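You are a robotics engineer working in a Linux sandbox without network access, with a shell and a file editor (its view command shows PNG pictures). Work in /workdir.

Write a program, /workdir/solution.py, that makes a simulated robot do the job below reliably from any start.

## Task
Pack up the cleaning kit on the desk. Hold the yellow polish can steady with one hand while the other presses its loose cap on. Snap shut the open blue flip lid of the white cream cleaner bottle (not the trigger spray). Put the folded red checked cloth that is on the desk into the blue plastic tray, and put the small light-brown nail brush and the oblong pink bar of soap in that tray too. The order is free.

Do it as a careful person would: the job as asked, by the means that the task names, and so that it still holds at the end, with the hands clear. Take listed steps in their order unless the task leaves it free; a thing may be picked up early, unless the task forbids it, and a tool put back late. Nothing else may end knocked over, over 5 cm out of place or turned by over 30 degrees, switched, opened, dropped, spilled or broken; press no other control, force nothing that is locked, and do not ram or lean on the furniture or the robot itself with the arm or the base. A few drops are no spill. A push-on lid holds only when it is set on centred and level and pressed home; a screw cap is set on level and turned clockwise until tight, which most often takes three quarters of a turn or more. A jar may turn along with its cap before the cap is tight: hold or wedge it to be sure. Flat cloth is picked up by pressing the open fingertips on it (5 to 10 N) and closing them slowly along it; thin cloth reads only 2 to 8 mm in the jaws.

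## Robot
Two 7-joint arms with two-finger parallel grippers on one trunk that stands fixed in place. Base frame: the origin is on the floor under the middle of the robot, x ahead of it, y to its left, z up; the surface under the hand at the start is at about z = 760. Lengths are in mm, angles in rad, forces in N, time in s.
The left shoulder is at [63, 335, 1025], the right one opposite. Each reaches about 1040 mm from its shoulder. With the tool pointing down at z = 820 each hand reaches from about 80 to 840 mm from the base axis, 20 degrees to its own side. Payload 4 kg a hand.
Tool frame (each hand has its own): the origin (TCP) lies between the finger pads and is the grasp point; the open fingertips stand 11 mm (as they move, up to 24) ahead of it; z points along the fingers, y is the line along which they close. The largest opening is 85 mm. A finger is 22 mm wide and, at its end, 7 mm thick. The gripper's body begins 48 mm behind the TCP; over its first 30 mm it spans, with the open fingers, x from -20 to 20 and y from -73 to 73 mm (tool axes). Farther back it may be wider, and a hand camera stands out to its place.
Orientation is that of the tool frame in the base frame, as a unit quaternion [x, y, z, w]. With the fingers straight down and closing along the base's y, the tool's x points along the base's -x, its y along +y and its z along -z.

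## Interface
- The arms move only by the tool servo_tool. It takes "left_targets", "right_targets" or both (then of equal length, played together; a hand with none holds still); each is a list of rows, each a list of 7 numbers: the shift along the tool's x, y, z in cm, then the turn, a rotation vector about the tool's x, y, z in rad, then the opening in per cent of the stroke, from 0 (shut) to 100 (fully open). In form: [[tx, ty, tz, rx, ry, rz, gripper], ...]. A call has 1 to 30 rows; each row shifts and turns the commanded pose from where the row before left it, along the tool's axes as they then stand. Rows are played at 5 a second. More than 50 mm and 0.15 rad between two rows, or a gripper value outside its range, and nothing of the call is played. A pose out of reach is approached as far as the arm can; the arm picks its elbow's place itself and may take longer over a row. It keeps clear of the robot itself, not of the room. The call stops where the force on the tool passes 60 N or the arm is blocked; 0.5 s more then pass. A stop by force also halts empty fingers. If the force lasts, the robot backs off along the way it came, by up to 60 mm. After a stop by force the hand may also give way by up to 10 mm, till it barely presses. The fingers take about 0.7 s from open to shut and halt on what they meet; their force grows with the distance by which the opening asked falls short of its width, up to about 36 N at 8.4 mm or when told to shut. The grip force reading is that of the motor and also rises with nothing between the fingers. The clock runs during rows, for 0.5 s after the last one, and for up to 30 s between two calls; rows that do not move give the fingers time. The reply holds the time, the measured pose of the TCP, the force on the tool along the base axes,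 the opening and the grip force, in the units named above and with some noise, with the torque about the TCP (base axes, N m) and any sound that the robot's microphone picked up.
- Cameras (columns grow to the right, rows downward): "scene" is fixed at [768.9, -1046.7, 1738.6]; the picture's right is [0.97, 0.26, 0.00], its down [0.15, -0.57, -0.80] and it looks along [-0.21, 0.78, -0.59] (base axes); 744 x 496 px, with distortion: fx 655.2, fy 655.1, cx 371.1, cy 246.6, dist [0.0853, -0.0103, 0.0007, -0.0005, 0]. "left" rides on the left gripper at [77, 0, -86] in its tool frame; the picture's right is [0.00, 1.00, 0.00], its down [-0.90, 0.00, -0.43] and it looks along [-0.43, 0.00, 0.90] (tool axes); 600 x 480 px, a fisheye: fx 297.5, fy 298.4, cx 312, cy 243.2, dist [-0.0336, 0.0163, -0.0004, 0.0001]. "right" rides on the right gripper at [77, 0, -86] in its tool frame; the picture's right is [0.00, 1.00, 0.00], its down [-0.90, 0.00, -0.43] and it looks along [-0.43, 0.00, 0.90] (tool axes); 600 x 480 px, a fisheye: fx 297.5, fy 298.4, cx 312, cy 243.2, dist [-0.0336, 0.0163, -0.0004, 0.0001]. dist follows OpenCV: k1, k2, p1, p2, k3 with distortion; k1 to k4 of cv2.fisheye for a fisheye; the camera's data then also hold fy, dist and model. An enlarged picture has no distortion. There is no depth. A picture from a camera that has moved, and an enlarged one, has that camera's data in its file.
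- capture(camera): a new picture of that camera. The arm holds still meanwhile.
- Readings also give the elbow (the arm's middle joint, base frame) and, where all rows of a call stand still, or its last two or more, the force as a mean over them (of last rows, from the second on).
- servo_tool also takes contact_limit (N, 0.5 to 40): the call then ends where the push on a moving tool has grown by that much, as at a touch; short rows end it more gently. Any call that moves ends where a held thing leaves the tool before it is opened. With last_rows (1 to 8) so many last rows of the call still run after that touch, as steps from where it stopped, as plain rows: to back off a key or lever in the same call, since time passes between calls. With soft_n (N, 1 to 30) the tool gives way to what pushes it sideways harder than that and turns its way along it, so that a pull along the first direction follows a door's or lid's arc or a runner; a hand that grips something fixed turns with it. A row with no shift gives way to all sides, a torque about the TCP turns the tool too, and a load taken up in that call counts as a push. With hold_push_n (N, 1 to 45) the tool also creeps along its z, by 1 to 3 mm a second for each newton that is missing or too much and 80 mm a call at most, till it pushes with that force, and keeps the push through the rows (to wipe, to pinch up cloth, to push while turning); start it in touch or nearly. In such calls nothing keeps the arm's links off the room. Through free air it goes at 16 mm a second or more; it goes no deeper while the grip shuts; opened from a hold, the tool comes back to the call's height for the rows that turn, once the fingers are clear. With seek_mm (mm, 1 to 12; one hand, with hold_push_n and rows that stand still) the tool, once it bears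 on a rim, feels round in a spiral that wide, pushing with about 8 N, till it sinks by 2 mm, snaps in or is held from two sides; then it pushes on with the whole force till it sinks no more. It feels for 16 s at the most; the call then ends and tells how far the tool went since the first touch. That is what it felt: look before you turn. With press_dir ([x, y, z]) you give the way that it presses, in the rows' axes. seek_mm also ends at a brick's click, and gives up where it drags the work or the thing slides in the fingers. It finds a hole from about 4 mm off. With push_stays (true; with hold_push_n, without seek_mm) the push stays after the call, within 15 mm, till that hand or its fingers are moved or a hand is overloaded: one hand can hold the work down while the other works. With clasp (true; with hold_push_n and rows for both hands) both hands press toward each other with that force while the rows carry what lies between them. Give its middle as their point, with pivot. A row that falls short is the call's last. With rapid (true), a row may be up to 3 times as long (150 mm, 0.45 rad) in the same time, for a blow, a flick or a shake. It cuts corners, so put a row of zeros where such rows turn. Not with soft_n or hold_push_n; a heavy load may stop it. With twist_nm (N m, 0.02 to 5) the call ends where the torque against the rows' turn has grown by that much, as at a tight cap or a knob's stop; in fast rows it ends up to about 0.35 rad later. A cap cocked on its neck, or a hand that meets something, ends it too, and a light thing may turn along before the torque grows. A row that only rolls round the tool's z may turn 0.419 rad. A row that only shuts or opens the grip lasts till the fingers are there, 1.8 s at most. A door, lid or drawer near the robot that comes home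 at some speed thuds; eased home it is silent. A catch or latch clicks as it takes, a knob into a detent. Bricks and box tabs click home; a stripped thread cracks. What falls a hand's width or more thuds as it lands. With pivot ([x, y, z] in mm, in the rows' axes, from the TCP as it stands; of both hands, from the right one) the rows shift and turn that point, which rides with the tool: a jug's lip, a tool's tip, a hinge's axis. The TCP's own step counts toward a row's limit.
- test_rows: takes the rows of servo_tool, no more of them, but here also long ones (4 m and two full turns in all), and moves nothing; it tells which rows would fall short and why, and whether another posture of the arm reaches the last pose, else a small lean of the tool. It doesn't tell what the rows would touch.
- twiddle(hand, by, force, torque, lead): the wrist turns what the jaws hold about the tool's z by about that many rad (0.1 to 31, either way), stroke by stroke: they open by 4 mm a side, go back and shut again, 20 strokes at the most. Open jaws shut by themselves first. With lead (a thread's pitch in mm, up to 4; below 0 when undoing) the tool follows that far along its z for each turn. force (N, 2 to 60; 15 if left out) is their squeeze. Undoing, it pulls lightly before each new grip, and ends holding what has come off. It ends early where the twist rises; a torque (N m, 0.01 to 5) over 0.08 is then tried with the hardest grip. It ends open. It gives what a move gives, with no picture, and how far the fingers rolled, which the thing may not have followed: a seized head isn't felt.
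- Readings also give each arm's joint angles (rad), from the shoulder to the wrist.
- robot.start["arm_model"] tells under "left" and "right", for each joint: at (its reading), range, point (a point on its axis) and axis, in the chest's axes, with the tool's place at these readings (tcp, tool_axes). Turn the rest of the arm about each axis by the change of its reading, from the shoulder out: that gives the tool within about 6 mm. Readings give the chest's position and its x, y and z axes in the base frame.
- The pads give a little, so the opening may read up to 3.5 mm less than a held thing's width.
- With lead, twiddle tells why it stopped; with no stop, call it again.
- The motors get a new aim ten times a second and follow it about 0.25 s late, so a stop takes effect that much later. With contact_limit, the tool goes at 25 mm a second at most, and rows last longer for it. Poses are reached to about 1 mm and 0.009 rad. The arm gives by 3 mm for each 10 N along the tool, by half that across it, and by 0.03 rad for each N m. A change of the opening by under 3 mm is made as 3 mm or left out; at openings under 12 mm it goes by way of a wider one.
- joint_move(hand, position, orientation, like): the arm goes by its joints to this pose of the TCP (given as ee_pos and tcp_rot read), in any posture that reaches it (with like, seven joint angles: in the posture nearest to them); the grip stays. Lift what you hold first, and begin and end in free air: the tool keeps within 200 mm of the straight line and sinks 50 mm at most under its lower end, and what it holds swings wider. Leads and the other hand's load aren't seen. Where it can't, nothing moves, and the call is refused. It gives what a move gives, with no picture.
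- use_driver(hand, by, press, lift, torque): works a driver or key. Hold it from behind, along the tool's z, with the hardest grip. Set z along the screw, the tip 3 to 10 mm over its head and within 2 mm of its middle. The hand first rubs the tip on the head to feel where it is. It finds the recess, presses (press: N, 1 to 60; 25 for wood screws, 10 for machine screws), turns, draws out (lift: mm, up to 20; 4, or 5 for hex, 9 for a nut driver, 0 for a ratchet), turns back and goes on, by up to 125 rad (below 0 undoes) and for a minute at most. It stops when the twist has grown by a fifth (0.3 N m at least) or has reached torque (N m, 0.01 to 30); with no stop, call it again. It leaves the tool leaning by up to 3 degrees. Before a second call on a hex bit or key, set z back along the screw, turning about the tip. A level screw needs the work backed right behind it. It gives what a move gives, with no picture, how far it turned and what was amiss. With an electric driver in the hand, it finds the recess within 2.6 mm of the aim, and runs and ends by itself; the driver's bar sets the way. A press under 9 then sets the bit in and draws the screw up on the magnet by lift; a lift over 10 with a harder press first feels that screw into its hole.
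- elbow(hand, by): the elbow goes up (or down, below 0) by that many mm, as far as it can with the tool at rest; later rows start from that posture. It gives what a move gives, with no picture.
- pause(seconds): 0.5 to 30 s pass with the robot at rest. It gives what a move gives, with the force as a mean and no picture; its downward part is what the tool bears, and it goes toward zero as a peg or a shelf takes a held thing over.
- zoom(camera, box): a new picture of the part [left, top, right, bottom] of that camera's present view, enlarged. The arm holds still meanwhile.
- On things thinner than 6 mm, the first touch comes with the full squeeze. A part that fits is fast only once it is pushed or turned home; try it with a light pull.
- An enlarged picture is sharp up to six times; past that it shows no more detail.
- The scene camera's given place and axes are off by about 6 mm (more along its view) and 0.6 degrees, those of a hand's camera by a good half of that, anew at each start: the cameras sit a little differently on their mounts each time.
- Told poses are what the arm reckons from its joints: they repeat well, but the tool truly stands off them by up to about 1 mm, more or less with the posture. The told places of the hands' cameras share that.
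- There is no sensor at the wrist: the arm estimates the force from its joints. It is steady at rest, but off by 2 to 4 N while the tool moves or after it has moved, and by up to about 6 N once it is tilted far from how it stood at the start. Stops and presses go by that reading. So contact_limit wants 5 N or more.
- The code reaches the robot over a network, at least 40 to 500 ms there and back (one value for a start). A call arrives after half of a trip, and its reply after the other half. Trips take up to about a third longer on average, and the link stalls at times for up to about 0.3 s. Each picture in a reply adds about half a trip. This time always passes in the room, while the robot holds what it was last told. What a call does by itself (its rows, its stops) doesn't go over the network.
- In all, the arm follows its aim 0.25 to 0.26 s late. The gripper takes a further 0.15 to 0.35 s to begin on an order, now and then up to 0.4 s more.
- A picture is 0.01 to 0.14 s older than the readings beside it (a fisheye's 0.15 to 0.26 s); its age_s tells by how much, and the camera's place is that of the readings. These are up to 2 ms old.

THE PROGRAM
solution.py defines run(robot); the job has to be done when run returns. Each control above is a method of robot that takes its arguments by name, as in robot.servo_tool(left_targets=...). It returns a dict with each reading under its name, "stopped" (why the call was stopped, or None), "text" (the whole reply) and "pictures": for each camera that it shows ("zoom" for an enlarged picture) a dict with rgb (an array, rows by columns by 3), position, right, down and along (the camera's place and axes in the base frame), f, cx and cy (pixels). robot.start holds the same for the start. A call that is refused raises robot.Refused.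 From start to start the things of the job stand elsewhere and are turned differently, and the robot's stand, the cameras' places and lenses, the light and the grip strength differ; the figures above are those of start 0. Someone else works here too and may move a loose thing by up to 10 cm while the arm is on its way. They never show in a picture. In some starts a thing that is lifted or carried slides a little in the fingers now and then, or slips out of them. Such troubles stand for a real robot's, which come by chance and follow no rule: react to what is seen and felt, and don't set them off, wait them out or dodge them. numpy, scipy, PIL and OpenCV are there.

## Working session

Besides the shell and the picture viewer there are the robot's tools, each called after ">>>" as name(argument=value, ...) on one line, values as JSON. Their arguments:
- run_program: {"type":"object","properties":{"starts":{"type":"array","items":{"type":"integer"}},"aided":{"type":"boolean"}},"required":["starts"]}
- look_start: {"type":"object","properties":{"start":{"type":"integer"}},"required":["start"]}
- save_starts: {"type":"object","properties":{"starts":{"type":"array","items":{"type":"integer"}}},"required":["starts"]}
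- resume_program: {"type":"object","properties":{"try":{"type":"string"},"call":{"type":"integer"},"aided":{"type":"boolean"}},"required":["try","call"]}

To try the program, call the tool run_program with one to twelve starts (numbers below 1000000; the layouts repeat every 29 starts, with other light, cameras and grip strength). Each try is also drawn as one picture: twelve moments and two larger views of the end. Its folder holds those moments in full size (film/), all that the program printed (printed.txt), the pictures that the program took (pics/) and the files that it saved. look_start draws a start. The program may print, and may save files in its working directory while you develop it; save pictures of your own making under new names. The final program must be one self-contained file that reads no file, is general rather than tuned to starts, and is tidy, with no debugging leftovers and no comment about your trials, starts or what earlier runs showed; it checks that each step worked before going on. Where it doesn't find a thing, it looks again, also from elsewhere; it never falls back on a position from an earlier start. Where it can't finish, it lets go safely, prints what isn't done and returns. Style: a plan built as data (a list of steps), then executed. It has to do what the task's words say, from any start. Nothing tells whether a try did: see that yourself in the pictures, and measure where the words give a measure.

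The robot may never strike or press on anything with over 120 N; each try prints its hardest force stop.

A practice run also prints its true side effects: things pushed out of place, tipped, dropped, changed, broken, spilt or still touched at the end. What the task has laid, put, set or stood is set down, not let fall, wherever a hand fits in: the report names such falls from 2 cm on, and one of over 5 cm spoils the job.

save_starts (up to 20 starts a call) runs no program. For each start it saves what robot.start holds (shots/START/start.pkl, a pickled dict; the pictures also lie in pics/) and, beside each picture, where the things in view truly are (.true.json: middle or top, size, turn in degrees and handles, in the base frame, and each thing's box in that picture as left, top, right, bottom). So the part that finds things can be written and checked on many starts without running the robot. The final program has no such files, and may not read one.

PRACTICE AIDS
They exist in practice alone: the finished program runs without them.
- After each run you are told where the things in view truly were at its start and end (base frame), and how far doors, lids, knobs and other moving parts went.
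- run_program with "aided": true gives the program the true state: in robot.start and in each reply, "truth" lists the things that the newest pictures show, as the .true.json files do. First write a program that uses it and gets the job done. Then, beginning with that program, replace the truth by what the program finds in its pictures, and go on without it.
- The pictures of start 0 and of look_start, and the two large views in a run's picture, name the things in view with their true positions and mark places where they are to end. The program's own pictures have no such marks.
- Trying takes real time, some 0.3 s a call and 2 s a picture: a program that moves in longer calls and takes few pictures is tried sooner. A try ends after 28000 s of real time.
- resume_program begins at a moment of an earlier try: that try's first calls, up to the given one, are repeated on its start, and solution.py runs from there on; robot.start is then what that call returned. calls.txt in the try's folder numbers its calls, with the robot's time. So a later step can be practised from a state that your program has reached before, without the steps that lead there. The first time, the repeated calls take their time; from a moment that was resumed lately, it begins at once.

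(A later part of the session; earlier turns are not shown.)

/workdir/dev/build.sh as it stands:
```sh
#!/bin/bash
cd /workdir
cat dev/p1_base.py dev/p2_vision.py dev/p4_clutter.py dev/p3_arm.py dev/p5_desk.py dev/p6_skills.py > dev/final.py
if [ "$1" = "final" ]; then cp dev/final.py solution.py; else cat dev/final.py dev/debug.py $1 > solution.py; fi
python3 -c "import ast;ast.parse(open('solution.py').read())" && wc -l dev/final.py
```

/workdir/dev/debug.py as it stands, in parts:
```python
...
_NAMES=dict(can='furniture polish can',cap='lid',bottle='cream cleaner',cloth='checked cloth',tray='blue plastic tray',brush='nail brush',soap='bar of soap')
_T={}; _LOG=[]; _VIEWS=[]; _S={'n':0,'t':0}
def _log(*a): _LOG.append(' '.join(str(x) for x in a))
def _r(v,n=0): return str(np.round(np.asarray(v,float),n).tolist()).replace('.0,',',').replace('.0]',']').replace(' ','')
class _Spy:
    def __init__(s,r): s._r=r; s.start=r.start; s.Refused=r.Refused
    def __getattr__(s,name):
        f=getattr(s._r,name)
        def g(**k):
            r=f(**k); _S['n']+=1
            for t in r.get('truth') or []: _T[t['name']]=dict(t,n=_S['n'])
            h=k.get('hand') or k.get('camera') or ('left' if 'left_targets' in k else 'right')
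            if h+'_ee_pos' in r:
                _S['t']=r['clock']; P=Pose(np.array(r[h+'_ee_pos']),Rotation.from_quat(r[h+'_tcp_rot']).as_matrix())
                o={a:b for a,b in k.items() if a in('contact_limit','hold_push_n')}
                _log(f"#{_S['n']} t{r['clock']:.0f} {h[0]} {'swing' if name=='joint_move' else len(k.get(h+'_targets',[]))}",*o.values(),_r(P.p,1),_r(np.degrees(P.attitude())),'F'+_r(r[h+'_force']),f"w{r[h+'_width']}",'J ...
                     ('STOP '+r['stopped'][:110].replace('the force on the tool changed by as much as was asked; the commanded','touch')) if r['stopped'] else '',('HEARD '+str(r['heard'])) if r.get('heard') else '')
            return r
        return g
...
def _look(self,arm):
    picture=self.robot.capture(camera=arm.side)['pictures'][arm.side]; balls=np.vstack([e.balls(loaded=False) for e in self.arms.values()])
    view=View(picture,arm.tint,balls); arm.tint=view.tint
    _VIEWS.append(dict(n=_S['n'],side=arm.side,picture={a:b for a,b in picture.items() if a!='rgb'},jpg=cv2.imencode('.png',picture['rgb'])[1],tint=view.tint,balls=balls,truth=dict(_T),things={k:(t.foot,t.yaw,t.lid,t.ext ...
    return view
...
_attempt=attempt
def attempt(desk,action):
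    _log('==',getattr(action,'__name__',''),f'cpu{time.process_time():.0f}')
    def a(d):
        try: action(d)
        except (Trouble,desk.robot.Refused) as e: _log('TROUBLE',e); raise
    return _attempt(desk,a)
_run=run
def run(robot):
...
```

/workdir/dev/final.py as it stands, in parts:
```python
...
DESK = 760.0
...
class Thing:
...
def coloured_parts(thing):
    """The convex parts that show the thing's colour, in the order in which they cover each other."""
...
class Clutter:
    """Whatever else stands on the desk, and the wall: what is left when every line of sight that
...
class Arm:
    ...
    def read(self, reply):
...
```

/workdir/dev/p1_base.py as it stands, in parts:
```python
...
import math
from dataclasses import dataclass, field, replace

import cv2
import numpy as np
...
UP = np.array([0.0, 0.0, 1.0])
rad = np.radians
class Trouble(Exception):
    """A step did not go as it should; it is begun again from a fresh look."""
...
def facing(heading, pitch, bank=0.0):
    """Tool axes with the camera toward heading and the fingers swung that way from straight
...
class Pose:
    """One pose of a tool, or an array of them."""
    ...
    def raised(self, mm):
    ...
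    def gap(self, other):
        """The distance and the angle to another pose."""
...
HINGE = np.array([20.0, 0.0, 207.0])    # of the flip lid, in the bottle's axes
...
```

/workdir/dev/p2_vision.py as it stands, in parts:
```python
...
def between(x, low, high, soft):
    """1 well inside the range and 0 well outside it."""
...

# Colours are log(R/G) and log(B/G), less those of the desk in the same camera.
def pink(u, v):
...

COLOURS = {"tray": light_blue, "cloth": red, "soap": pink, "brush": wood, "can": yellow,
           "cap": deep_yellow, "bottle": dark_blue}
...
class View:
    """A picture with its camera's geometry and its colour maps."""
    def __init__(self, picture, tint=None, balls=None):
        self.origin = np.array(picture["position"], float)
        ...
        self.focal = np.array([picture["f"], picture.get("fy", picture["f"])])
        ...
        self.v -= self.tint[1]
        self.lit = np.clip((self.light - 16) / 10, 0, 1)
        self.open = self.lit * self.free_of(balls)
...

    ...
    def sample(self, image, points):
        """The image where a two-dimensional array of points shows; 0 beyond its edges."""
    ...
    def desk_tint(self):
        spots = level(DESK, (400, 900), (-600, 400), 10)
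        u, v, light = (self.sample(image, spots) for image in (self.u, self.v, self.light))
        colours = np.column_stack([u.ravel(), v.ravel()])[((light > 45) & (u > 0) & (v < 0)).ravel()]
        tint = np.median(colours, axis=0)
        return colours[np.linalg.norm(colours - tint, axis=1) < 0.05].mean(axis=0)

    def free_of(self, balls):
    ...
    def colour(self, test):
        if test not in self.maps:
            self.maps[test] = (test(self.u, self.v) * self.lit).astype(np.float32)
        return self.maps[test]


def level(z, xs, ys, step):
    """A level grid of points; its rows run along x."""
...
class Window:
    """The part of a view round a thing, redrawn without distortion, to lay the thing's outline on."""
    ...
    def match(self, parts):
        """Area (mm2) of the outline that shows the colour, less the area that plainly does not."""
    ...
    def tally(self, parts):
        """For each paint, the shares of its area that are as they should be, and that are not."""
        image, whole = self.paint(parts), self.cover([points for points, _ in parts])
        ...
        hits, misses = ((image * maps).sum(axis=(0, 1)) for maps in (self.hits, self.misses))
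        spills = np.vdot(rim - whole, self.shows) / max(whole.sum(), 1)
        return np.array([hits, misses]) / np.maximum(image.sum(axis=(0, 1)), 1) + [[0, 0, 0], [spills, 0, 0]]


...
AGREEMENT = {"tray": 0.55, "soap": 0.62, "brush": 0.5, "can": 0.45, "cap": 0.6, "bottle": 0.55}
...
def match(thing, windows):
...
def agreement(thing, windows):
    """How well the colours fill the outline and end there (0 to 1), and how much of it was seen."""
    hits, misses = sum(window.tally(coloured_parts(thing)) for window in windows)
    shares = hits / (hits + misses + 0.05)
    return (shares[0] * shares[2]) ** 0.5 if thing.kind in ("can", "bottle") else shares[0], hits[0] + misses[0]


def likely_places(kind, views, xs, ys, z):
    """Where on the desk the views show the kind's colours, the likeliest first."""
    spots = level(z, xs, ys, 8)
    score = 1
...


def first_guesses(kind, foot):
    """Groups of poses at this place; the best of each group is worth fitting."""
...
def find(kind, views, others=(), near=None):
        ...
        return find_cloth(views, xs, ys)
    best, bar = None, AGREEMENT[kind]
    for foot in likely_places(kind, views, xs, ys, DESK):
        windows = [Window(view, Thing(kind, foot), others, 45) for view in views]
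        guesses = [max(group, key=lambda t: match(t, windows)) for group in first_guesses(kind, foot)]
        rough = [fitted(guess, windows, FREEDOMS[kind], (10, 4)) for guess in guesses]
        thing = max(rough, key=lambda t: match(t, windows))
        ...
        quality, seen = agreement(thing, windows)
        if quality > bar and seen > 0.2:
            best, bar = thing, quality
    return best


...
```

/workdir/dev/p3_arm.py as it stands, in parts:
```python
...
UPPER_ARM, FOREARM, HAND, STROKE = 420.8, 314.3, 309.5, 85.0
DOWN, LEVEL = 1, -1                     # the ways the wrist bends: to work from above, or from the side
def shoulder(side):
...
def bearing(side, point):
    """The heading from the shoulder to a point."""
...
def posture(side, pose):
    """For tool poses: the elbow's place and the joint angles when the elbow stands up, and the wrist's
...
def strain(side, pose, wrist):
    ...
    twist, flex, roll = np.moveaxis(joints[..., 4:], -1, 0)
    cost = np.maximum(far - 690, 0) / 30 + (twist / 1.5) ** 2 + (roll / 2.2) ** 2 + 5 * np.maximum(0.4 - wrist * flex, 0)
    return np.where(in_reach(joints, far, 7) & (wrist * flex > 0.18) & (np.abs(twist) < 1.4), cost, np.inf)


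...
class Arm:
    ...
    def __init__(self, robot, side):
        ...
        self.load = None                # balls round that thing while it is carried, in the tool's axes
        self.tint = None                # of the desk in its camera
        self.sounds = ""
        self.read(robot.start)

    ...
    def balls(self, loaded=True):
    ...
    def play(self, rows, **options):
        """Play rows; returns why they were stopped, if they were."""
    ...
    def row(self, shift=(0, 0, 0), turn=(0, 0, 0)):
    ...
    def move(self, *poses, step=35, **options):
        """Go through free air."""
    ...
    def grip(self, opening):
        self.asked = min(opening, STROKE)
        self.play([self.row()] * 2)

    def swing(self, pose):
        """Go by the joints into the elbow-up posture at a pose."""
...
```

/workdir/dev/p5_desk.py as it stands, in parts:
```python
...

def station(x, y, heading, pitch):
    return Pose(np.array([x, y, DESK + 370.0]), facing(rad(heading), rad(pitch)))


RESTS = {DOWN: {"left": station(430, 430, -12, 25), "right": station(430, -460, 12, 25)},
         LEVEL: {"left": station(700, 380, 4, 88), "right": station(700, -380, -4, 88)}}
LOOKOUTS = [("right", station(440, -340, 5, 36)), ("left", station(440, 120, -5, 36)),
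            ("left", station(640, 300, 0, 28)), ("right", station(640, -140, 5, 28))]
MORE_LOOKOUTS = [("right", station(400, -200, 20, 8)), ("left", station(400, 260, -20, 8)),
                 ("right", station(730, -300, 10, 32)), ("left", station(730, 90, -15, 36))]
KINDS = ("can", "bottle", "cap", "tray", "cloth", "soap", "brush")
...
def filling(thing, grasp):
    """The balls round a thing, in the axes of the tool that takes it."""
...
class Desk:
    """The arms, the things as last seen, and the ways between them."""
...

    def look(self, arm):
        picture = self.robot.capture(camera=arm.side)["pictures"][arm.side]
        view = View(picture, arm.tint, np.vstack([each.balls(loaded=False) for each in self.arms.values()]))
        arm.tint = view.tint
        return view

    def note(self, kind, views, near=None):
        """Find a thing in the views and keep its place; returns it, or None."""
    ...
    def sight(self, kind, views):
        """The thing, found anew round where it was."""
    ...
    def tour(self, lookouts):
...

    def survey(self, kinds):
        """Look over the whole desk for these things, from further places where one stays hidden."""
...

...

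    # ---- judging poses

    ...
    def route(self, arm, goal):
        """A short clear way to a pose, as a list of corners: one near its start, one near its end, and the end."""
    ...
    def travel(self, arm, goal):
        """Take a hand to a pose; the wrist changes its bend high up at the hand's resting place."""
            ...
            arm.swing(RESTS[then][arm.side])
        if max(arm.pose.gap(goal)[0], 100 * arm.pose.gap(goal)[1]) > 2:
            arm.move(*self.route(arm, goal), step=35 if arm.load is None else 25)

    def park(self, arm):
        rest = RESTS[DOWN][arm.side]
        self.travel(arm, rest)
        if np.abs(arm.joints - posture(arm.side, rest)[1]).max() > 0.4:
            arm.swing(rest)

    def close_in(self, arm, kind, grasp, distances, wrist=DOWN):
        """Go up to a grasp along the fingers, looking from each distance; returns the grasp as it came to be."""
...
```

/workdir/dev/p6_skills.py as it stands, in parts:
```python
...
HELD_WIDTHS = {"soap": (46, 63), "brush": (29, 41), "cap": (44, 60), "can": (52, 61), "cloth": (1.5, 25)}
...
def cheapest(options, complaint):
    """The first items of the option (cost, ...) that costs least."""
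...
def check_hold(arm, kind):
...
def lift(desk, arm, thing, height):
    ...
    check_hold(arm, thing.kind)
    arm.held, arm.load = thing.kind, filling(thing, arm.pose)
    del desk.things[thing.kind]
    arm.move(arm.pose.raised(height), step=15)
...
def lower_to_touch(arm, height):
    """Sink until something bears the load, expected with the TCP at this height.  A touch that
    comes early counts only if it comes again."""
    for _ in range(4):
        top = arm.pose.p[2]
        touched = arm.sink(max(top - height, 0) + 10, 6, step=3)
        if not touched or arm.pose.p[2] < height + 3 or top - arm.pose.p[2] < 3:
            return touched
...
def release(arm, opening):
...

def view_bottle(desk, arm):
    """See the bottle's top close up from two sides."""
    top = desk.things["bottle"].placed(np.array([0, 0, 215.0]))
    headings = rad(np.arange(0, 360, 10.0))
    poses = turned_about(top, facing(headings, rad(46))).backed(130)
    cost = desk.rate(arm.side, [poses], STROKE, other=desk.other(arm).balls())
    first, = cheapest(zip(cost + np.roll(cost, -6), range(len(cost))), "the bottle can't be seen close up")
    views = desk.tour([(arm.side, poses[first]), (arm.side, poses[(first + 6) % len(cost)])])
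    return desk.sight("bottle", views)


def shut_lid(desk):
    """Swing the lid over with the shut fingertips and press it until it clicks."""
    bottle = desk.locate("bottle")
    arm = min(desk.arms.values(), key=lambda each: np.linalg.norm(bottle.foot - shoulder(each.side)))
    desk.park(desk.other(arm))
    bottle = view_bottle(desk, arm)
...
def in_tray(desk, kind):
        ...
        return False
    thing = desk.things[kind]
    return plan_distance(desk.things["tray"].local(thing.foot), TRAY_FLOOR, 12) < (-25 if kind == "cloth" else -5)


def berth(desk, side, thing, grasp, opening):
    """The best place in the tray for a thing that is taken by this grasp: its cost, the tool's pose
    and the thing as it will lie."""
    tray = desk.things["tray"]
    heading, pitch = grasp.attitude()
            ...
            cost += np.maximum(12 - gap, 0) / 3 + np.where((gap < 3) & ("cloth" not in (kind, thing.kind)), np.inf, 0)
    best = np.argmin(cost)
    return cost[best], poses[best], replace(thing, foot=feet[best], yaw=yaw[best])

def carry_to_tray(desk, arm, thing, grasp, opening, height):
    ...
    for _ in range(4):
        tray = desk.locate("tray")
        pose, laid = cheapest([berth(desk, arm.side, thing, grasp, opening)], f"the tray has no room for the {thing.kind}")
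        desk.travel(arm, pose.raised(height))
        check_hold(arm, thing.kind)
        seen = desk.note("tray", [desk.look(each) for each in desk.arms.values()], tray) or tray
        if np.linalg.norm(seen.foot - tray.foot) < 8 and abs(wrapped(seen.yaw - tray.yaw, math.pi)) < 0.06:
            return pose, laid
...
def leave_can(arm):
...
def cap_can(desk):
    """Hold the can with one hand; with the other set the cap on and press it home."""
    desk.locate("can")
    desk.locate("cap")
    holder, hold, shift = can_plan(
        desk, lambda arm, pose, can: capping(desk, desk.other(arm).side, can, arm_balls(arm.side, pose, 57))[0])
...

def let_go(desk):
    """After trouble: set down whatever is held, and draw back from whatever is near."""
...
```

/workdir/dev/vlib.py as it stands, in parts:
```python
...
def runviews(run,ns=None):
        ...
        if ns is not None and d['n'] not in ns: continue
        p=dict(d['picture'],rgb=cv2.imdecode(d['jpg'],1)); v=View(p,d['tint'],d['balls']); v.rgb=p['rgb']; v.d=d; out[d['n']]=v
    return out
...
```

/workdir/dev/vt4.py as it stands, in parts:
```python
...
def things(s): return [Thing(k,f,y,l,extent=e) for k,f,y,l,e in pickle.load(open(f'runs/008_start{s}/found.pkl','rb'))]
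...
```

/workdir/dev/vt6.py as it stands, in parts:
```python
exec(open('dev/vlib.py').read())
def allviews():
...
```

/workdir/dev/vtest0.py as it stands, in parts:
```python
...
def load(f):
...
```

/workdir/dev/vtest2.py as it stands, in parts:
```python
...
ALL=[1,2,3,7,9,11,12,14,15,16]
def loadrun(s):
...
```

View /workdir/view/a.png

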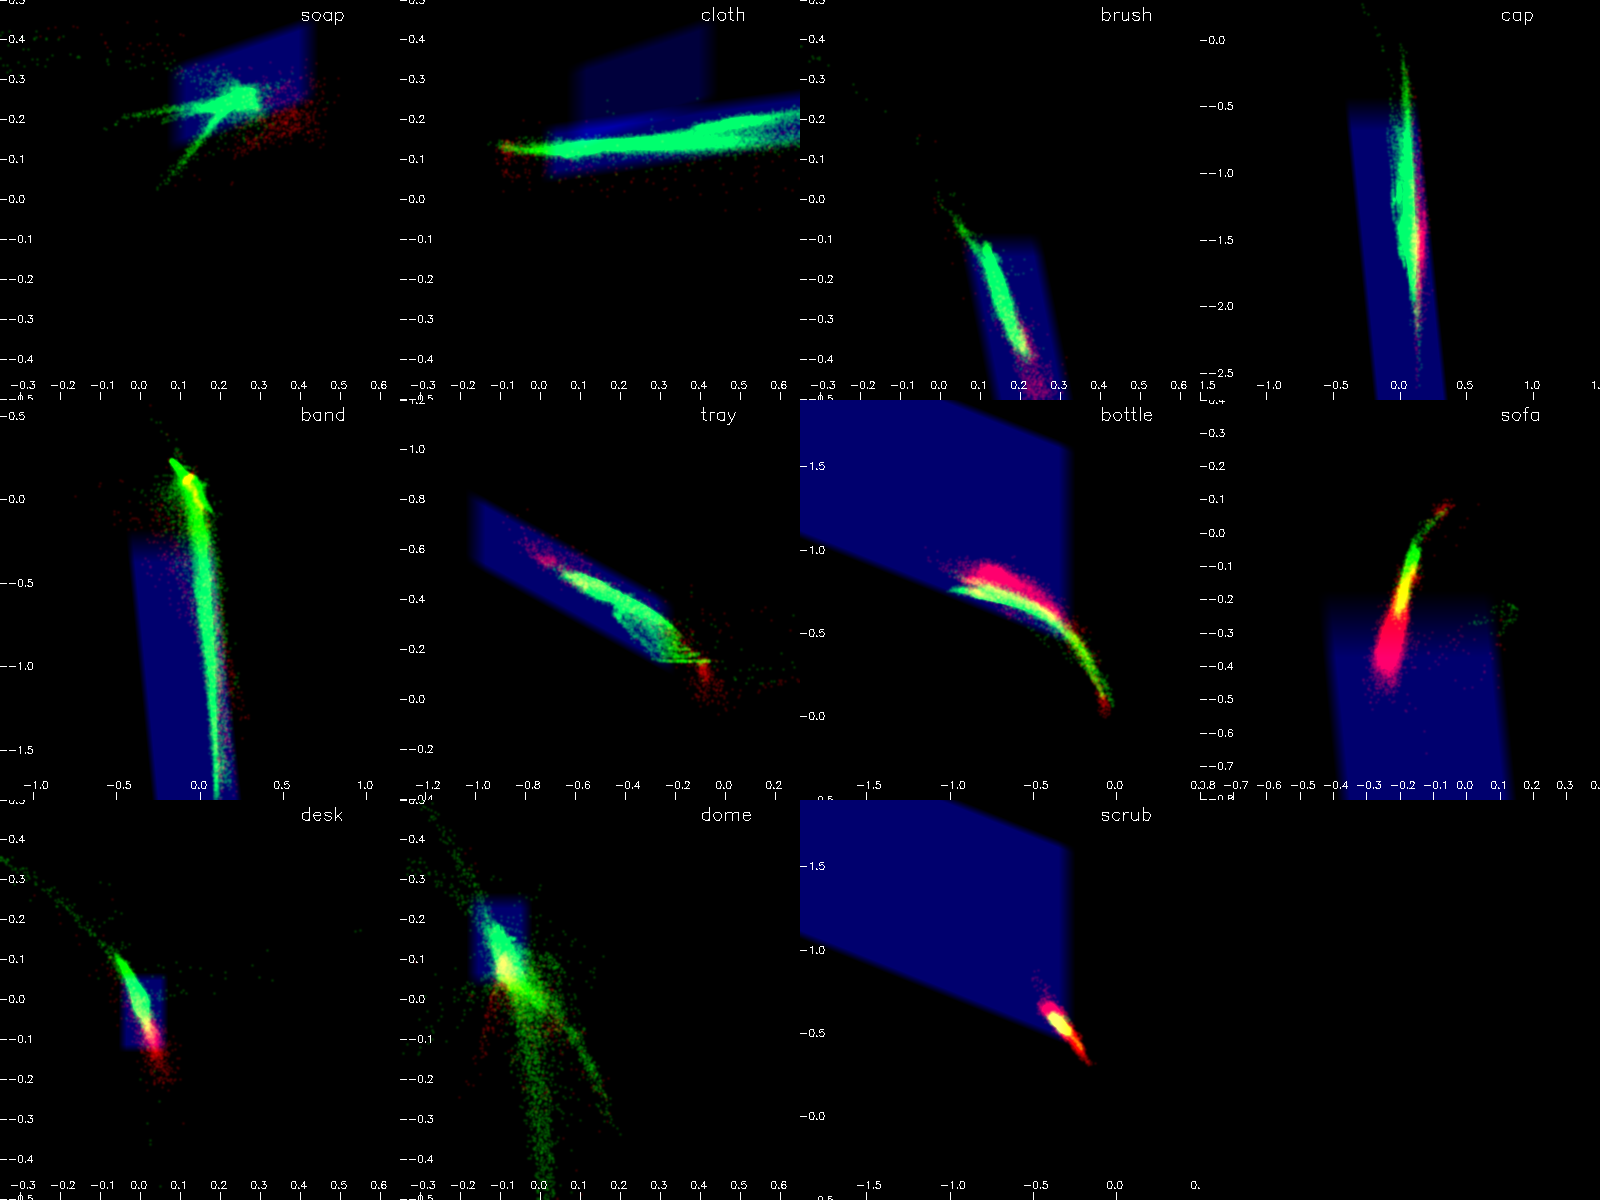

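```bash
cd /workdir && python3 - <<'E'
import re
def sub(f,a,b,n=1):
    s=open(f).read(); assert s.count(a)>=1,(f,a); open(f,'w').write(s.replace(a,b) if n==0 else s.replace(a,b,n))
f='dev/p2_vision.py'
s=open(f).read()
a=s.index('# Colours are log(R/G)'); b=s.index('COLOURS = {')
s=s[:a]+'''# A view's u and v are log(R/G) and log(B/G), less those of the desk in the same camera.
def pink(c):
    return between(c.u - 0.08 * c.shade, 0.09, 0.42, 0.05) * between(c.v - 0.35 * c.u + 0.11 * c.shade, 0.105, 0.3, 0.03)


def red(c):
    return between(c.u, 0.02, 1.2, 0.04) * between(c.v - 0.14 * c.u, 0.055, 0.175, 0.03)


def wood(c):
    return between(c.u + 0.2 * c.v, 0.04, 0.22, 0.03) * between(c.v, -0.62, -0.11, 0.06)


def yellow(c):
    return between(c.u + 0.1 * c.v, -0.18, 0.05, 0.04) * between(c.v, -9, -0.27, 0.2)


def deep_yellow(c):
    return between(c.u + 0.1 * c.v, -0.3, 0.07, 0.04) * between(c.v, -9, -0.55, 0.25)


def light_blue(c):
    return between(c.u, -1.0, -0.24, 0.08) * between(c.v + 0.55 * c.u, 0.0, 0.265, 0.04)


def dark_blue(c):
    return between(c.u, -2.5, -0.3, 0.1) * between(c.v + 0.4 * c.u, 0.335, 1.5, 0.05)


def white(c):
    return between(c.u, -0.17, -0.035, 0.03) * between(c.v, 0.04, 0.25, 0.04)


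def desk_brown(c):
    return between(c.u, -0.045, 0.06, 0.02) * between(c.v, -0.12, 0.06, 0.02)


'''+s[b:]
open(f,'w').write(s)
sub(f,'''        self.lit = np.clip(''','''        self.shade = np.clip(2.4 - 3 * self.light / self.tint[2], 0, 1)
        self.lit = np.clip(''')
sub(f,'''        spots = level(DESK, (400, 900), (-600, 400), 10)
        u, v, light = (self.sample(image, spots) for image in (self.u, self.v, self.light))
        colours = np.column_stack([u.ravel(), v.ravel()])[((light > 45) & (u > 0) & (v < 0)).ravel()]
        tint = np.median(colours, axis=0)
        return colours[np.linalg.norm(colours - tint, axis=1) < 0.05].mean(axis=0)
''','''        """The bare desk's u, v and brightness."""
        colours = self.sample(np.dstack([self.u, self.v, self.light]), level(DESK, (400, 900), (-600, 400), 10))
        colours = colours[(colours[..., 0] > 0) & (colours[..., 1] < 0) & (colours[..., 2] > 45)]
        return colours[np.linalg.norm((colours - np.median(colours, axis=0))[:, :2], axis=1) < 0.05].mean(axis=0)
''')
sub(f,"(test(self.u, self.v) * self.lit)","(test(self) * self.lit)")
sub(f,'''        """For each paint, the shares of its area that are as they should be, and that are not."""''','''        """For each paint, the area (mm2) that is as it should be, the area that is not, and the whole."""''')
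sub(f,'''        spills = np.vdot(rim - whole, self.shows) / max(whole.sum(), 1)
        return np.array([hits, misses]) / np.maximum(image.sum(axis=(0, 1)), 1) + [[0, 0, 0], [spills, 0, 0]]
''','''        areas = image.sum(axis=(0, 1))
        misses[0] += np.vdot(rim - whole, self.shows) * areas[0] / max(whole.sum(), 1)
        return np.array([hits, misses, areas]) * (self.far / self.focal) ** 2
''')
sub(f,'''    hits, misses = sum(window.tally(coloured_parts(thing)) for window in windows)
    shares = hits / (hits + misses + 0.05)
    return (shares[0] * shares[2]) ** 0.5 if thing.kind in ("can", "bottle") else shares[0], hits[0] + misses[0]
''','''    hits, misses, areas = sum(window.tally(coloured_parts(thing)) for window in windows)
    one_view = areas / len(windows) + 1
    shares = hits / (hits + misses + 0.05 * one_view)
    quality = (shares[0] * shares[2]) ** 0.5 if thing.kind in ("can", "bottle") else shares[0]
    return quality, (hits[0] + misses[0]) / one_view[0]
''')
sub(f,'''    best, bar = None, AGREEMENT[kind]
    for foot in likely_places(kind, views, xs, ys, DESK):
        windows = [Window(view, Thing(kind, foot), others, 45) for view in views]
        guesses = [max(group, key=lambda t: match(t, windows)) for group in first_guesses(kind, foot)]
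''','''    starts = [(first_guesses(kind, foot), 0) for foot in likely_places(kind, views, xs, ys)]
    best, bar = None, AGREEMENT[kind]
    for groups, credit in starts if near is None else [([[near]], 0.07), *starts]:
        windows = [Window(view, groups[0][0], others, 45) for view in views]
        guesses = [max(group, key=lambda t: match(t, windows)) for group in groups]
''')
sub(f,'''        if quality > bar and seen > 0.2:
            best, bar = thing, quality
''','''        if quality + credit > bar and seen > 0.2:
            best, bar = thing, quality + credit
''')
sub(f,"def likely_places(kind, views, xs, ys, z):","def likely_places(kind, views, xs, ys):")
sub(f,"spots = level(z, xs, ys, 8)","spots = level(DESK, xs, ys, 8)")
sub('dev/vlib.py',"v=View(p,d['tint'],d['balls'])","v=View(p,np.r_[d['tint'],115][:3],d['balls'])")
E
dev/build.sh && python3 dev/vtest2.py | grep -v '^   ' ; python3 - <<'E'
import pickle
s=pickle.load(open('/workdir/shots/0/start.pkl','rb'))
print([j['range'] for j in s['arm_model']['left']['joints']] if 'joints' in s['arm_model']['left'] else s['arm_model']['left'])
E
cat > dev/vt7.py <<'E'
exec(open('dev/vtest2.py').read().split("\n#MAIN")[0])
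for s in ALL:
    T,V,B=loadrun(s); print(s,np.round(V[0].tint,2),np.round(V[1].tint,2))
E
python3 dev/vt7.py
```

```text
1344 dev/final.py
1: can 2,-3 q0.73 bottle -2,-1,3d lid78 q0.79 cap 1,-3 q0.87 tray -1,-1,-1d q0.85 cloth 8,-1,0d soap 3,0,-1d q0.89 brush 3,-3,-2d q0.85 t3.5
2: can 1,3 q0.69 bottle 3,2,6d lid78 q0.82 cap 3,3 q0.88 tray 0,3,-0d q0.82 cloth 8,5,0d soap 1,2,-0d q0.89 brush 0,1,1d q0.87 t3.7
3: can 5,-0 q0.73 bottle 2,1,1d lid80 q0.81 cap 4,1 q0.86 tray 1,1,1d q0.85 cloth 7,1,3d soap 3,-0,-0d q0.89 brush 3,-0,-1d q0.88 t2.9
7: can 3,1 q0.65 bottle 1,-3,1d lid80 q0.79 cap 4,-1 q0.86 tray 0,0,-0d q0.89 cloth 6,-1,0d soap 1,1,-2d q0.85 brush 2,1,1d q0.82 t4.4
9: can 3,3 q0.64 bottle 2,-1,-7d lid83 q0.79 cap 3,1 q0.83 tray -1,4,-1d q0.82 cloth 8,7,0d soap 2,2,-1d q0.87 brush 1,3,2d q0.80 t3.8
11: can 3,4 q0.53 bottle 1,-2,-1d lid8 q0.78 cap 1,-1 q0.76 tray -4,2,-1d q0.87 cloth 2,9,0d soap -4,1,-2d q0.78 brush -1,1,1d q0.83 t3.9
12: can 1,-0 q0.63 bottle 0,1,4d lid77 q0.81 cap 1,1 q0.83 tray -1,-3,0d q0.86 cloth 4,-1,0d soap 1,-2,-0d q0.84 brush 1,-2,-4d q0.81 t3.6
14: can 0,0 q0.68 bottle 0,0,8d lid81 q0.76 cap 1,-1 q0.84 tray -3,3,-1d q0.82 cloth 6,-1,0d soap -1,-1,-3d q0.84 brush 0,0,1d q0.75 t3.6
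15: can 7,1 q0.68 bottle 0,3,5d lid79 q0.80 cap 4,3 q0.85 tray 1,3,0d q0.90 cloth 5,7,4d soap 4,8,0d q0.86 brush 3,5,-0d q0.88 t3.3
16: can 4,-5 q0.70 bottle 2,-4,0d lid78 q0.81 cap 4,-4 q0.84 tray 0,-2,0d q0.81 cloth 8,-8,4d soap 1,-2,3d q0.80 brush 2,-3,2d q0.72 t3.6
{'at': [0.57352, 0.1864, -0.12008, 1.28788, 0.02321, 1.66696, 2.45603], 'range': [[-3.05433, 3.05433], [-2.19911, 2.19911], [-3.05433, 3.05433], [0.03491, 2.53073], [-3.05433, 3.05433], [-2.04204, 2.04204], [-3.05433, 3.05433]], 'point': [[60.0, 330.0, -128.4], [62.9, 334.5, 0.0], [99.1, 318.7, 206.7], [127.8, 292.6, 413.6], [283.8, 155.8, 434.1], [365.1, 88.6, 444.4], [365.3, 88.4, 277.0]], 'axis': [[0.0, 0.0, -1.0], [0.5426, 0.84, 0.0], [0.1557, -0.1006, 0.9827], [0.6375, 0.7701, -0.0222], [0.768, -0.633, 0.0976], [0.6359, 0.7717, 0.0009], [0.0018, -0.0003, -1.0]], 'slides': [False, False, False, False, False, False, False], 'tcp': [365.5, 88.4, 134.9], 'tool_axes': [[-1.0, 0.0037, -0.0018], [0.0037, 1.0, -0.0003], [0.0018, -0.0003, -1.0]]}
1 [ 7.0000e-02 -1.9000e-01  1.2847e+02] [ 1.2000e-01 -2.1000e-01  1.4447e+02]
2 [ 9.0000e-02 -1.8000e-01  1.4387e+02] [ 1.100e-01 -1.700e-01  1.472e+02]
3 [ 1.1000e-01 -1.9000e-01  1.2328e+02] [ 1.000e-01 -2.000e-01  1.304e+02]
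7 [ 1.0000e-01 -1.7000e-01  1.1863e+02] [ 9.0000e-02 -1.8000e-01  1.3367e+02]
9 [ 9.0000e-02 -1.7000e-01  1.2815e+02] [ 1.0000e-01 -1.6000e-01  1.3336e+02]
11 [ 1.1000e-01 -1.8000e-01  1.4448e+02] [ 1.1000e-01 -1.9000e-01  1.1679e+02]
12 [ 6.0000e-02 -1.5000e-01  1.3738e+02] [  0.18  -0.23 132.25]
14 [ 1.0000e-01 -2.0000e-01  1.3533e+02] [ 1.3000e-01 -2.4000e-01  1.3523e+02]
15 [ 7.0000e-02 -1.9000e-01  1.4025e+02] [  0.14  -0.23 133.57]
16 [ 1.4000e-01 -2.2000e-01  1.4658e+02] [ 4.0000e-02 -1.6000e-01  1.2766e+02]
```

```bash
cd /workdir && cat > dev/ed.py <<'E'
def sub(f,a,b,n=1):
    f='/workdir/dev/'+f; s=open(f).read(); assert s.count(a)>=1,(f,a); assert n==0 or s.count(a)==1,('many',a); open(f,'w').write(s.replace(a,b))
def cut(f,a,b,new):
    f='/workdir/dev/'+f; s=open(f).read(); i=s.index(a); j=s.index(b,i) if b else len(s); open(f,'w').write(s[:i]+new+s[j:])
E
sed -i 's/130)/130)/; s/np.r_\[d\[.tint.\],115\]/np.r_[d["tint"],130]/' dev/vlib.py
python3 - <<'E'
exec(open('/workdir/dev/ed.py').read())
f='p3_arm.py'
sub(f,'''    cost = np.maximum(far - 690, 0) / 30 + (twist / 1.5) ** 2 + (roll / 2.2) ** 2 + 5 * np.maximum(0.4 - wrist * flex, 0)
''','''    cost = (np.maximum(far - 690, 0) / 30 + (twist / 1.5) ** 2 + (roll / 2.2) ** 2
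            + 5 * np.maximum(0.4 - wrist * flex, 0) + 4 * np.maximum(0.25 - joints[..., 1], 0))
''')
sub(f,'''        self.tint = None                # of the desk in its camera
''','''        self.source = None              # the pose at which that thing was taken
        self.tint = None                # of the desk in its camera
''')
f='p5_desk.py'
sub(f,'''def station(x, y, heading, pitch):
    return Pose(np.array([x, y, DESK + 370.0]), facing(rad(heading), rad(pitch)))


RESTS = {DOWN: {"left": station(430, 430, -12, 25), "right": station(430, -460, 12, 25)},
''','''ALOFT = DESK + 370                      # high enough over everything for a hand to swing freely


def station(x, y, heading, pitch):
    return Pose(np.array([x, y, ALOFT]), facing(rad(heading), rad(pitch)))


RESTS = {DOWN: {"left": station(540, 480, -5, 14), "right": station(540, -480, 5, 14)},
''')
sub(f,'''    def look(self, arm):
        picture = self.robot.capture(camera=arm.side)["pictures"][arm.side]
        view = View(picture, arm.tint, np.vstack([each.balls(loaded=False) for each in self.arms.values()]))
''','''    def look(self, arm):
        picture = self.robot.capture(camera=arm.side)["pictures"][arm.side]
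        view = View(picture, arm.tint, np.vstack([each.balls(loaded=each.held != "cap") for each in self.arms.values()]))
''')
cut(f,'    def survey(self','    # ---- judging poses','''    def survey(self, wanted):
        """Look over the whole desk and take stock, from further places where a wanted thing stays hidden."""
        views = self.tour(LOOKOUTS)
        for kind in KINDS:
            if not self.note(kind, views, self.things.get(kind)) and kind in wanted:
                self.things.pop(kind, None)
        missing = [kind for kind in wanted if kind not in self.things]
        more = self.tour(MORE_LOOKOUTS) if missing else []
        for kind in missing:
            if not self.note(kind, views + more):
                self.note(kind, more)
        self.clutter = self.clutter or Clutter(views, self.things.values())

    def locate(self, kinds):
        if not set(kinds) <= set(self.things):
            for arm in self.arms.values():
                self.park(arm)
            self.survey(kinds)
        for kind in set(kinds) - set(self.things):
            raise Trouble(f"the {kind} is nowhere to be seen")

''')
cut(f,'''        if max(arm.pose.gap(goal)[0]''','    def close_in','''        if max(arm.pose.gap(goal)[0], 100 * arm.pose.gap(goal)[1]) > 2:
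            arm.move(*self.route(arm, goal), step=35 if arm.load is None else 25)
        if goal.p[2] >= ALOFT and np.abs(arm.joints - posture(arm.side, goal)[1]).max() > 0.4:
            arm.swing(goal)

    def park(self, arm):
        self.travel(arm, RESTS[DOWN][arm.side])

''')
f='p6_skills.py'
sub(f,'''    arm.held, arm.load = thing.kind, filling(thing, arm.pose)
''','''    arm.held, arm.load, arm.source = thing.kind, filling(thing, arm.pose), arm.pose
''')
cut(f,'def view_bottle','def shut_lid','''def view_bottle(desk, arm):
    """See the bottle's top close up from two sides."""
    above = desk.things["bottle"].foot + (HINGE[2] + 100) * UP
    R = facing(bearing(arm.side, above), rad(12))
    poses = [Pose(above + R @ [-55, across, 0], R) for across in (115, -115)]
    return desk.sight("bottle", desk.tour([(arm.side, pose) for pose in poses]))


''')
sub(f,'''    bottle = desk.locate("bottle")
    arm = min(desk.arms.values(), key=lambda each: np.linalg.norm(bottle.foot - shoulder(each.side)))
''','''    arm = min(desk.arms.values(), key=lambda each: np.linalg.norm(desk.things["bottle"].foot - shoulder(each.side)))
''')
sub(f,'''def berth(desk, side, thing, grasp, opening):
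    """The best place in the tray for a thing that is taken by this grasp: its cost, the tool's pose
    and the thing as it will lie."""
''','''def berth(desk, side, thing, grasp, opening, near=None):
    """The best place in the tray for a thing that is taken by this grasp, if need be near an earlier
    choice: its cost, the tool's pose and the thing as it will lie."""
''')
sub(f,'''    best = np.argmin(cost)
    return cost[best], poses[best], replace(''','''    far, angle = (near or grasp).gap(poses)
    best = np.argmin(cost + (far / 100 + angle) * (1 if near else 0.1))
    return cost[best], poses[best], replace(''')
sub(f,'''    for _ in range(4):
        tray = desk.locate("tray")
        pose, laid = cheapest([berth(desk, arm.side, thing, grasp, opening)], f"the tray has no room for the {thing.kind}")
''','''    pose = None
    for _ in range(4):
        tray = desk.things["tray"]
        pose, laid = cheapest([berth(desk, arm.side, thing, grasp, opening, pose)], f"no room for the {thing.kind}")
''')
sub(f,'''        seen = desk.note("tray", [desk.look(each) for each in desk.arms.values()], tray) or tray
''','''        seen = desk.sight("tray", [desk.look(each) for each in desk.arms.values()])
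''')
sub(f,'''    desk.locate("tray")
    cloth = desk.locate("cloth")
''','''    cloth = desk.things["cloth"]
''')
sub(f,'''    desk.locate("tray")
    thing = desk.locate(kind)
''','''    thing = desk.things[kind]
''')
sub(f,'''    desk.locate("can")
    desk.locate("cap")
''','')
cut(f,'def let_go','def attempt','''def put_back(desk, arm):
    """Bring the held thing to where it was taken from."""
    check_hold(arm, arm.held)
    desk.travel(arm, arm.source.raised(170 if arm.held == "cloth" else 45))


def let_go(desk, arm):
    """After trouble: set down whatever is held, and open the jaws clear of it."""
    if arm.held == "can":
        leave_can(arm)
    elif arm.held:
        attempt(desk, put_back, arm)
        if arm.width > HELD_WIDTHS[arm.held][0]:
            lower_to_touch(arm, arm.source.p[2] + 20)
        release(arm, arm.width + 20)
        arm.move(arm.pose.raised(70), step=15)
    arm.grip(STROKE)


@dataclass
class Step:
    what: str
    needs: tuple                        # the things whose places it has to know
    do: callable
    done: callable


def stowing(kind, name, do):
    return Step(f"put the {name} in the tray", (kind, "tray"), do, partial(in_tray, kind=kind))


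PLAN = [
    Step("look over the desk", (), get_ready, lambda desk: desk.clutter is not None),
    Step("snap the flip lid shut", ("bottle",), shut_lid, lambda desk: "bottle" in desk.fastened),
    stowing("cloth", "cloth", stow_cloth),
    stowing("soap", "soap", partial(stow_bar, kind="soap")),
    stowing("brush", "nail brush", partial(stow_bar, kind="brush")),
    Step("press the cap on the can", ("can", "cap"), cap_can, lambda desk: "can" in desk.fastened),
]
ROUNDS, TRIES = 2, 3


''')
cut(f,'def attempt',None,'''def attempt(desk, action, subject):
    """Tells whether the action ran through."""
    try:
        action(desk, subject)
        return True
    except (Trouble, desk.robot.Refused) as trouble:
        print(trouble)
        return False


def carry_out(desk, step):
    desk.locate(step.needs)
    if not step.done(desk):
        step.do(desk)


def run(robot):
    desk = Desk(robot)
    for step in PLAN * ROUNDS:
        for _ in range(TRIES):
            if not step.done(desk) and not attempt(desk, carry_out, step):
                for arm in sorted(desk.arms.values(), key=lambda each: each.held == "can"):
                    attempt(desk, let_go, arm)
    for arm in desk.arms.values():
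        attempt(desk, Desk.park, arm)
    undone = [step.what for step in PLAN if not step.done(desk)]
    print("Not done: " + "; ".join(undone) if undone else "All done.")
''')
sub('p3_arm.py','''        self.asked = min(opening, STROKE)
        self.play([self.row()] * 2)
''','''        if self.asked != min(opening, STROKE):
            self.asked = min(opening, STROKE)
            self.play([self.row()] * 2)
''')
sub('p1_base.py','''from dataclasses import dataclass, field, replace
''','''from dataclasses import dataclass, field, replace
from functools import partial
''')
f='debug.py'
sub(f,'''def attempt(desk,action):
    _log('==',getattr(action,'__name__',''),f'cpu{time.process_time():.0f}')
    def a(d):
        try: action(d)
        except (Trouble,desk.robot.Refused) as e: _log('TROUBLE',e); raise
    return _attempt(desk,a)
''','''def attempt(desk,action,subject):
    _S['desk']=desk; _log('==',action.__name__,getattr(subject,'what',None) or subject.side,f'cpu{time.process_time():.0f}')
    def a(d,s):
        try: action(d,s)
        except (Trouble,desk.robot.Refused) as e: _log('TROUBLE',e); print(f"#{_S['n']}",end=' '); raise
    return _attempt(desk,a,subject)
''')
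sub(f,"balls=np.vstack([e.balls(loaded=False) for e in self.arms.values()])","balls=np.vstack([e.balls(loaded=e.held!='cap') for e in self.arms.values()])")
sub(f,'''            for t in r.get('truth') or []: _T[t['name']]=dict(t,n=_S['n'])
''','''            held=[_NAMES[a.held] for a in _S['desk'].arms.values() if a.held] if 'desk' in _S else []
            for t in r.get('truth') or []:
                o=_T.get(t['name']); _T[t['name']]=dict(t,n=_S['n'])
                if o and 'centre' in t and t['name'] not in held and np.linalg.norm(np.subtract(o['centre'],t['centre']))>6: _log(f"   JUMP#{o['n']}-{_S['n']}",t['name'],_r(o['centre']),_r(t['centre']),o.get('yaw'),t.get('yaw'),t.get('tilt'))
''')
sub(f,'''if r.get('heard') else '')
''','''if r.get('heard') else '',_inhand(h,P))
''')
sub(f,'''class _Spy:''','''def _inhand(h,P):
    k=_S['desk'].arms[h].held if 'desk' in _S else None; t=k and _T.get(_NAMES[k])
    return f"[{k} {_r((np.array(t['centre'])-P.p)@P.R)} t{t.get('tilt')}]" if t and t['n']==_S['n'] else ''
class _Spy:''')
E
dev/build.sh
```

```text
1360 dev/final.py
```

>>> run_program(starts=[0,2,3], aided=true)

```text
start 0: the program ran to its end; ended at 528 s after 212 calls; force stops 0; side effects: none; picture: runs/010_start0/film.png
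truly, at the start (base frame, mm): furniture polish can middle [682.0, -107.0, 857.0], turned 76.0 degrees; cream cleaner flip lid middle [570.0, -330.0, 987.0], turned to 80.0 degrees (shut 0.0, open 150.0); checked cloth middle [468.0, 177.0, 765.0], its own corners [[565.0, 81.0, 761.0], [553.0, 81.0, 768.0], [568.0, 123.0, 766.0], [564.0, 98.0, 764.0]], 25% lying open; blue plastic tray middle [443.0, -113.0, 790.0], turned -68.0 degrees; nail brush middle [795.0, 96.0, 777.0], turned 132.0 degrees; bar of soap middle [743.0, 220.0, 775.0], turned -20.0 degrees; cream cleaner middle [570.0, -350.0, 863.0], turned 0.0 degrees
truly, at the end (base frame, mm): furniture polish can middle [682.0, -107.0, 857.0], turned 76.0 degrees; cream cleaner flip lid middle [570.0, -324.0, 986.0], turned to 96.6 degrees (shut 0.0, open 150.0); checked cloth middle [478.0, -92.0, 780.0], its own corners [[491.0, -140.0, 765.0], [481.0, -143.0, 765.0], [436.0, -184.0, 765.0], [411.0, -172.0, 764.0]], 18% lying open; blue plastic tray middle [443.0, -113.0, 790.0], turned -68.0 degrees; nail brush middle [417.0, -176.0, 782.0], turned 126.0 degrees; bar of soap middle [351.0, -107.0, 779.0], turned -112.0 degrees; cream cleaner middle [570.0, -350.0, 863.0], turned 0.0 degrees
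truly, parts that move: cream cleaner flip lid turns from 0 (shut) to 150 (open) degrees: 80 at the start, 61.6 to 96.6 on the way, 96.6 at the end; spray bottle trigger turns from 0 (shut) to 20 (open) degrees: -0 at the start, -0 to -0 on the way, -0 at the end
#34 the bottle is not where it was
#51 the bottle is not where it was
#118 the can is not in the left hand, whose jaws read 0 mm
#125 the can is not in the left hand, whose jaws read 0 mm
#132 the can is not in the left hand, whose jaws read 0 mm
#152 the bottle is not where it was
#169 the bottle is not where it was
#187 the bottle is not where it was
#195 the can is not in the left hand, whose jaws read 0 mm
#202 the can is not in the left hand, whose jaws read 0 mm
#209 the can is not in the left hand, whose jaws read 0 mm
Not done: snap the flip lid shut; press the cap on the can

start 2: the program ran to its end; ended at 273 s after 124 calls; force stops 0; side effects: none; picture: runs/010_start2/film.png
truly, at the start (base frame, mm): furniture polish can middle [770.0, 24.0, 857.0], turned -85.0 degrees; cream cleaner flip lid middle [570.0, -230.0, 987.0], turned to 80.0 degrees (shut 0.0, open 150.0); checked cloth middle [468.0, 277.0, 765.0], its own corners [[565.0, 181.0, 761.0], [553.0, 181.0, 768.0], [568.0, 223.0, 766.0], [564.0, 198.0, 764.0]], 25% lying open; blue plastic tray middle [529.0, -35.0, 790.0], turned 94.0 degrees; nail brush middle [691.0, 395.0, 777.0], turned 72.0 degrees; bar of soap middle [812.0, 153.0, 775.0], turned -38.0 degrees; cream cleaner middle [570.0, -250.0, 863.0], turned 0.0 degrees
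truly, at the end (base frame, mm): furniture polish can middle [772.0, 25.0, 857.0], turned -84.0 degrees; cream cleaner flip lid middle [570.0, -250.0, 970.0], turned to -0.0 degrees (shut 0.0, open 150.0); checked cloth middle [472.0, -30.0, 782.0], its own corners [[489.0, -136.0, 770.0], [446.0, -80.0, 765.0], [419.0, -100.0, 793.0], [409.0, -96.0, 775.0]], 15% lying open; blue plastic tray middle [529.0, -35.0, 790.0], turned 94.0 degrees; nail brush middle [589.0, 23.0, 781.0], turned -41.0 degrees; bar of soap middle [609.0, -62.0, 779.0], turned -27.0 degrees; cream cleaner middle [570.0, -250.0, 863.0], turned 0.0 degrees; spray bottle trigger middle [894.0, 344.0, 985.0], turned to -0.0 degrees (shut 0.0, open 20.0); tumbler middle [770.0, -580.0, 806.0], turned 0.0 degrees; coaster middle [610.0, -690.0, 763.0], turned 0.0 degrees
truly, parts that move: cream cleaner flip lid turns from 0 (shut) to 150 (open) degrees: 80 at the start, -0 to 80 on the way, -0 at the end; spray bottle trigger turns from 0 (shut) to 20 (open) degrees: -0 at the start, -0 to -0 on the way, -0 at the end
All done.

start 3: the program ran to its end; ended at 516 s after 219 calls; force stops 0; side effects: none; picture: runs/010_start3/film.png
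truly, at the start (base frame, mm): furniture polish can middle [834.0, -109.0, 857.0], turned -45.0 degrees; cream cleaner flip lid middle [570.0, -330.0, 987.0], turned to 80.0 degrees (shut 0.0, open 150.0); checked cloth middle [468.0, 177.0, 765.0], its own corners [[565.0, 81.0, 761.0], [553.0, 81.0, 768.0], [568.0, 123.0, 766.0], [564.0, 98.0, 764.0]], 25% lying open; blue plastic tray middle [472.0, -110.0, 790.0], turned 178.0 degrees; nail brush middle [727.0, 93.0, 777.0], turned -64.0 degrees; bar of soap middle [839.0, 127.0, 775.0], turned 17.0 degrees; cream cleaner middle [570.0, -350.0, 863.0], turned 0.0 degrees
truly, at the end (base frame, mm): furniture polish can middle [834.0, -108.0, 857.0], turned -47.0 degrees; cream cleaner flip lid middle [570.0, -350.0, 970.0], turned to -0.0 degrees (shut 0.0, open 150.0); checked cloth middle [469.0, -61.0, 780.0], its own corners [[565.0, -78.0, 765.0], [540.0, -86.0, 765.0], [559.0, -105.0, 782.0], [554.0, -124.0, 769.0]], 18% lying open; blue plastic tray middle [472.0, -110.0, 790.0], turned 178.0 degrees; nail brush middle [417.0, -185.0, 781.0], turned -138.0 degrees; bar of soap middle [512.0, -185.0, 779.0], turned -60.0 degrees; cream cleaner middle [570.0, -350.0, 863.0], turned 0.0 degrees; spray bottle trigger middle [894.0, 244.0, 985.0], turned to -0.0 degrees (shut 0.0, open 20.0)
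truly, parts that move: cream cleaner flip lid turns from 0 (shut) to 150 (open) degrees: 80 at the start, -0 to 80 on the way, -0 at the end; spray bottle trigger turns from 0 (shut) to 20 (open) degrees: -0 at the start, -0 to -0 on the way, -0 at the end
#138 the cap is nowhere to be seen
#158 the cap is nowhere to be seen
#178 the cap is nowhere to be seen
#197 the cap is nowhere to be seen
#217 the cap is nowhere to be seen
Not done: press the cap on the can
```

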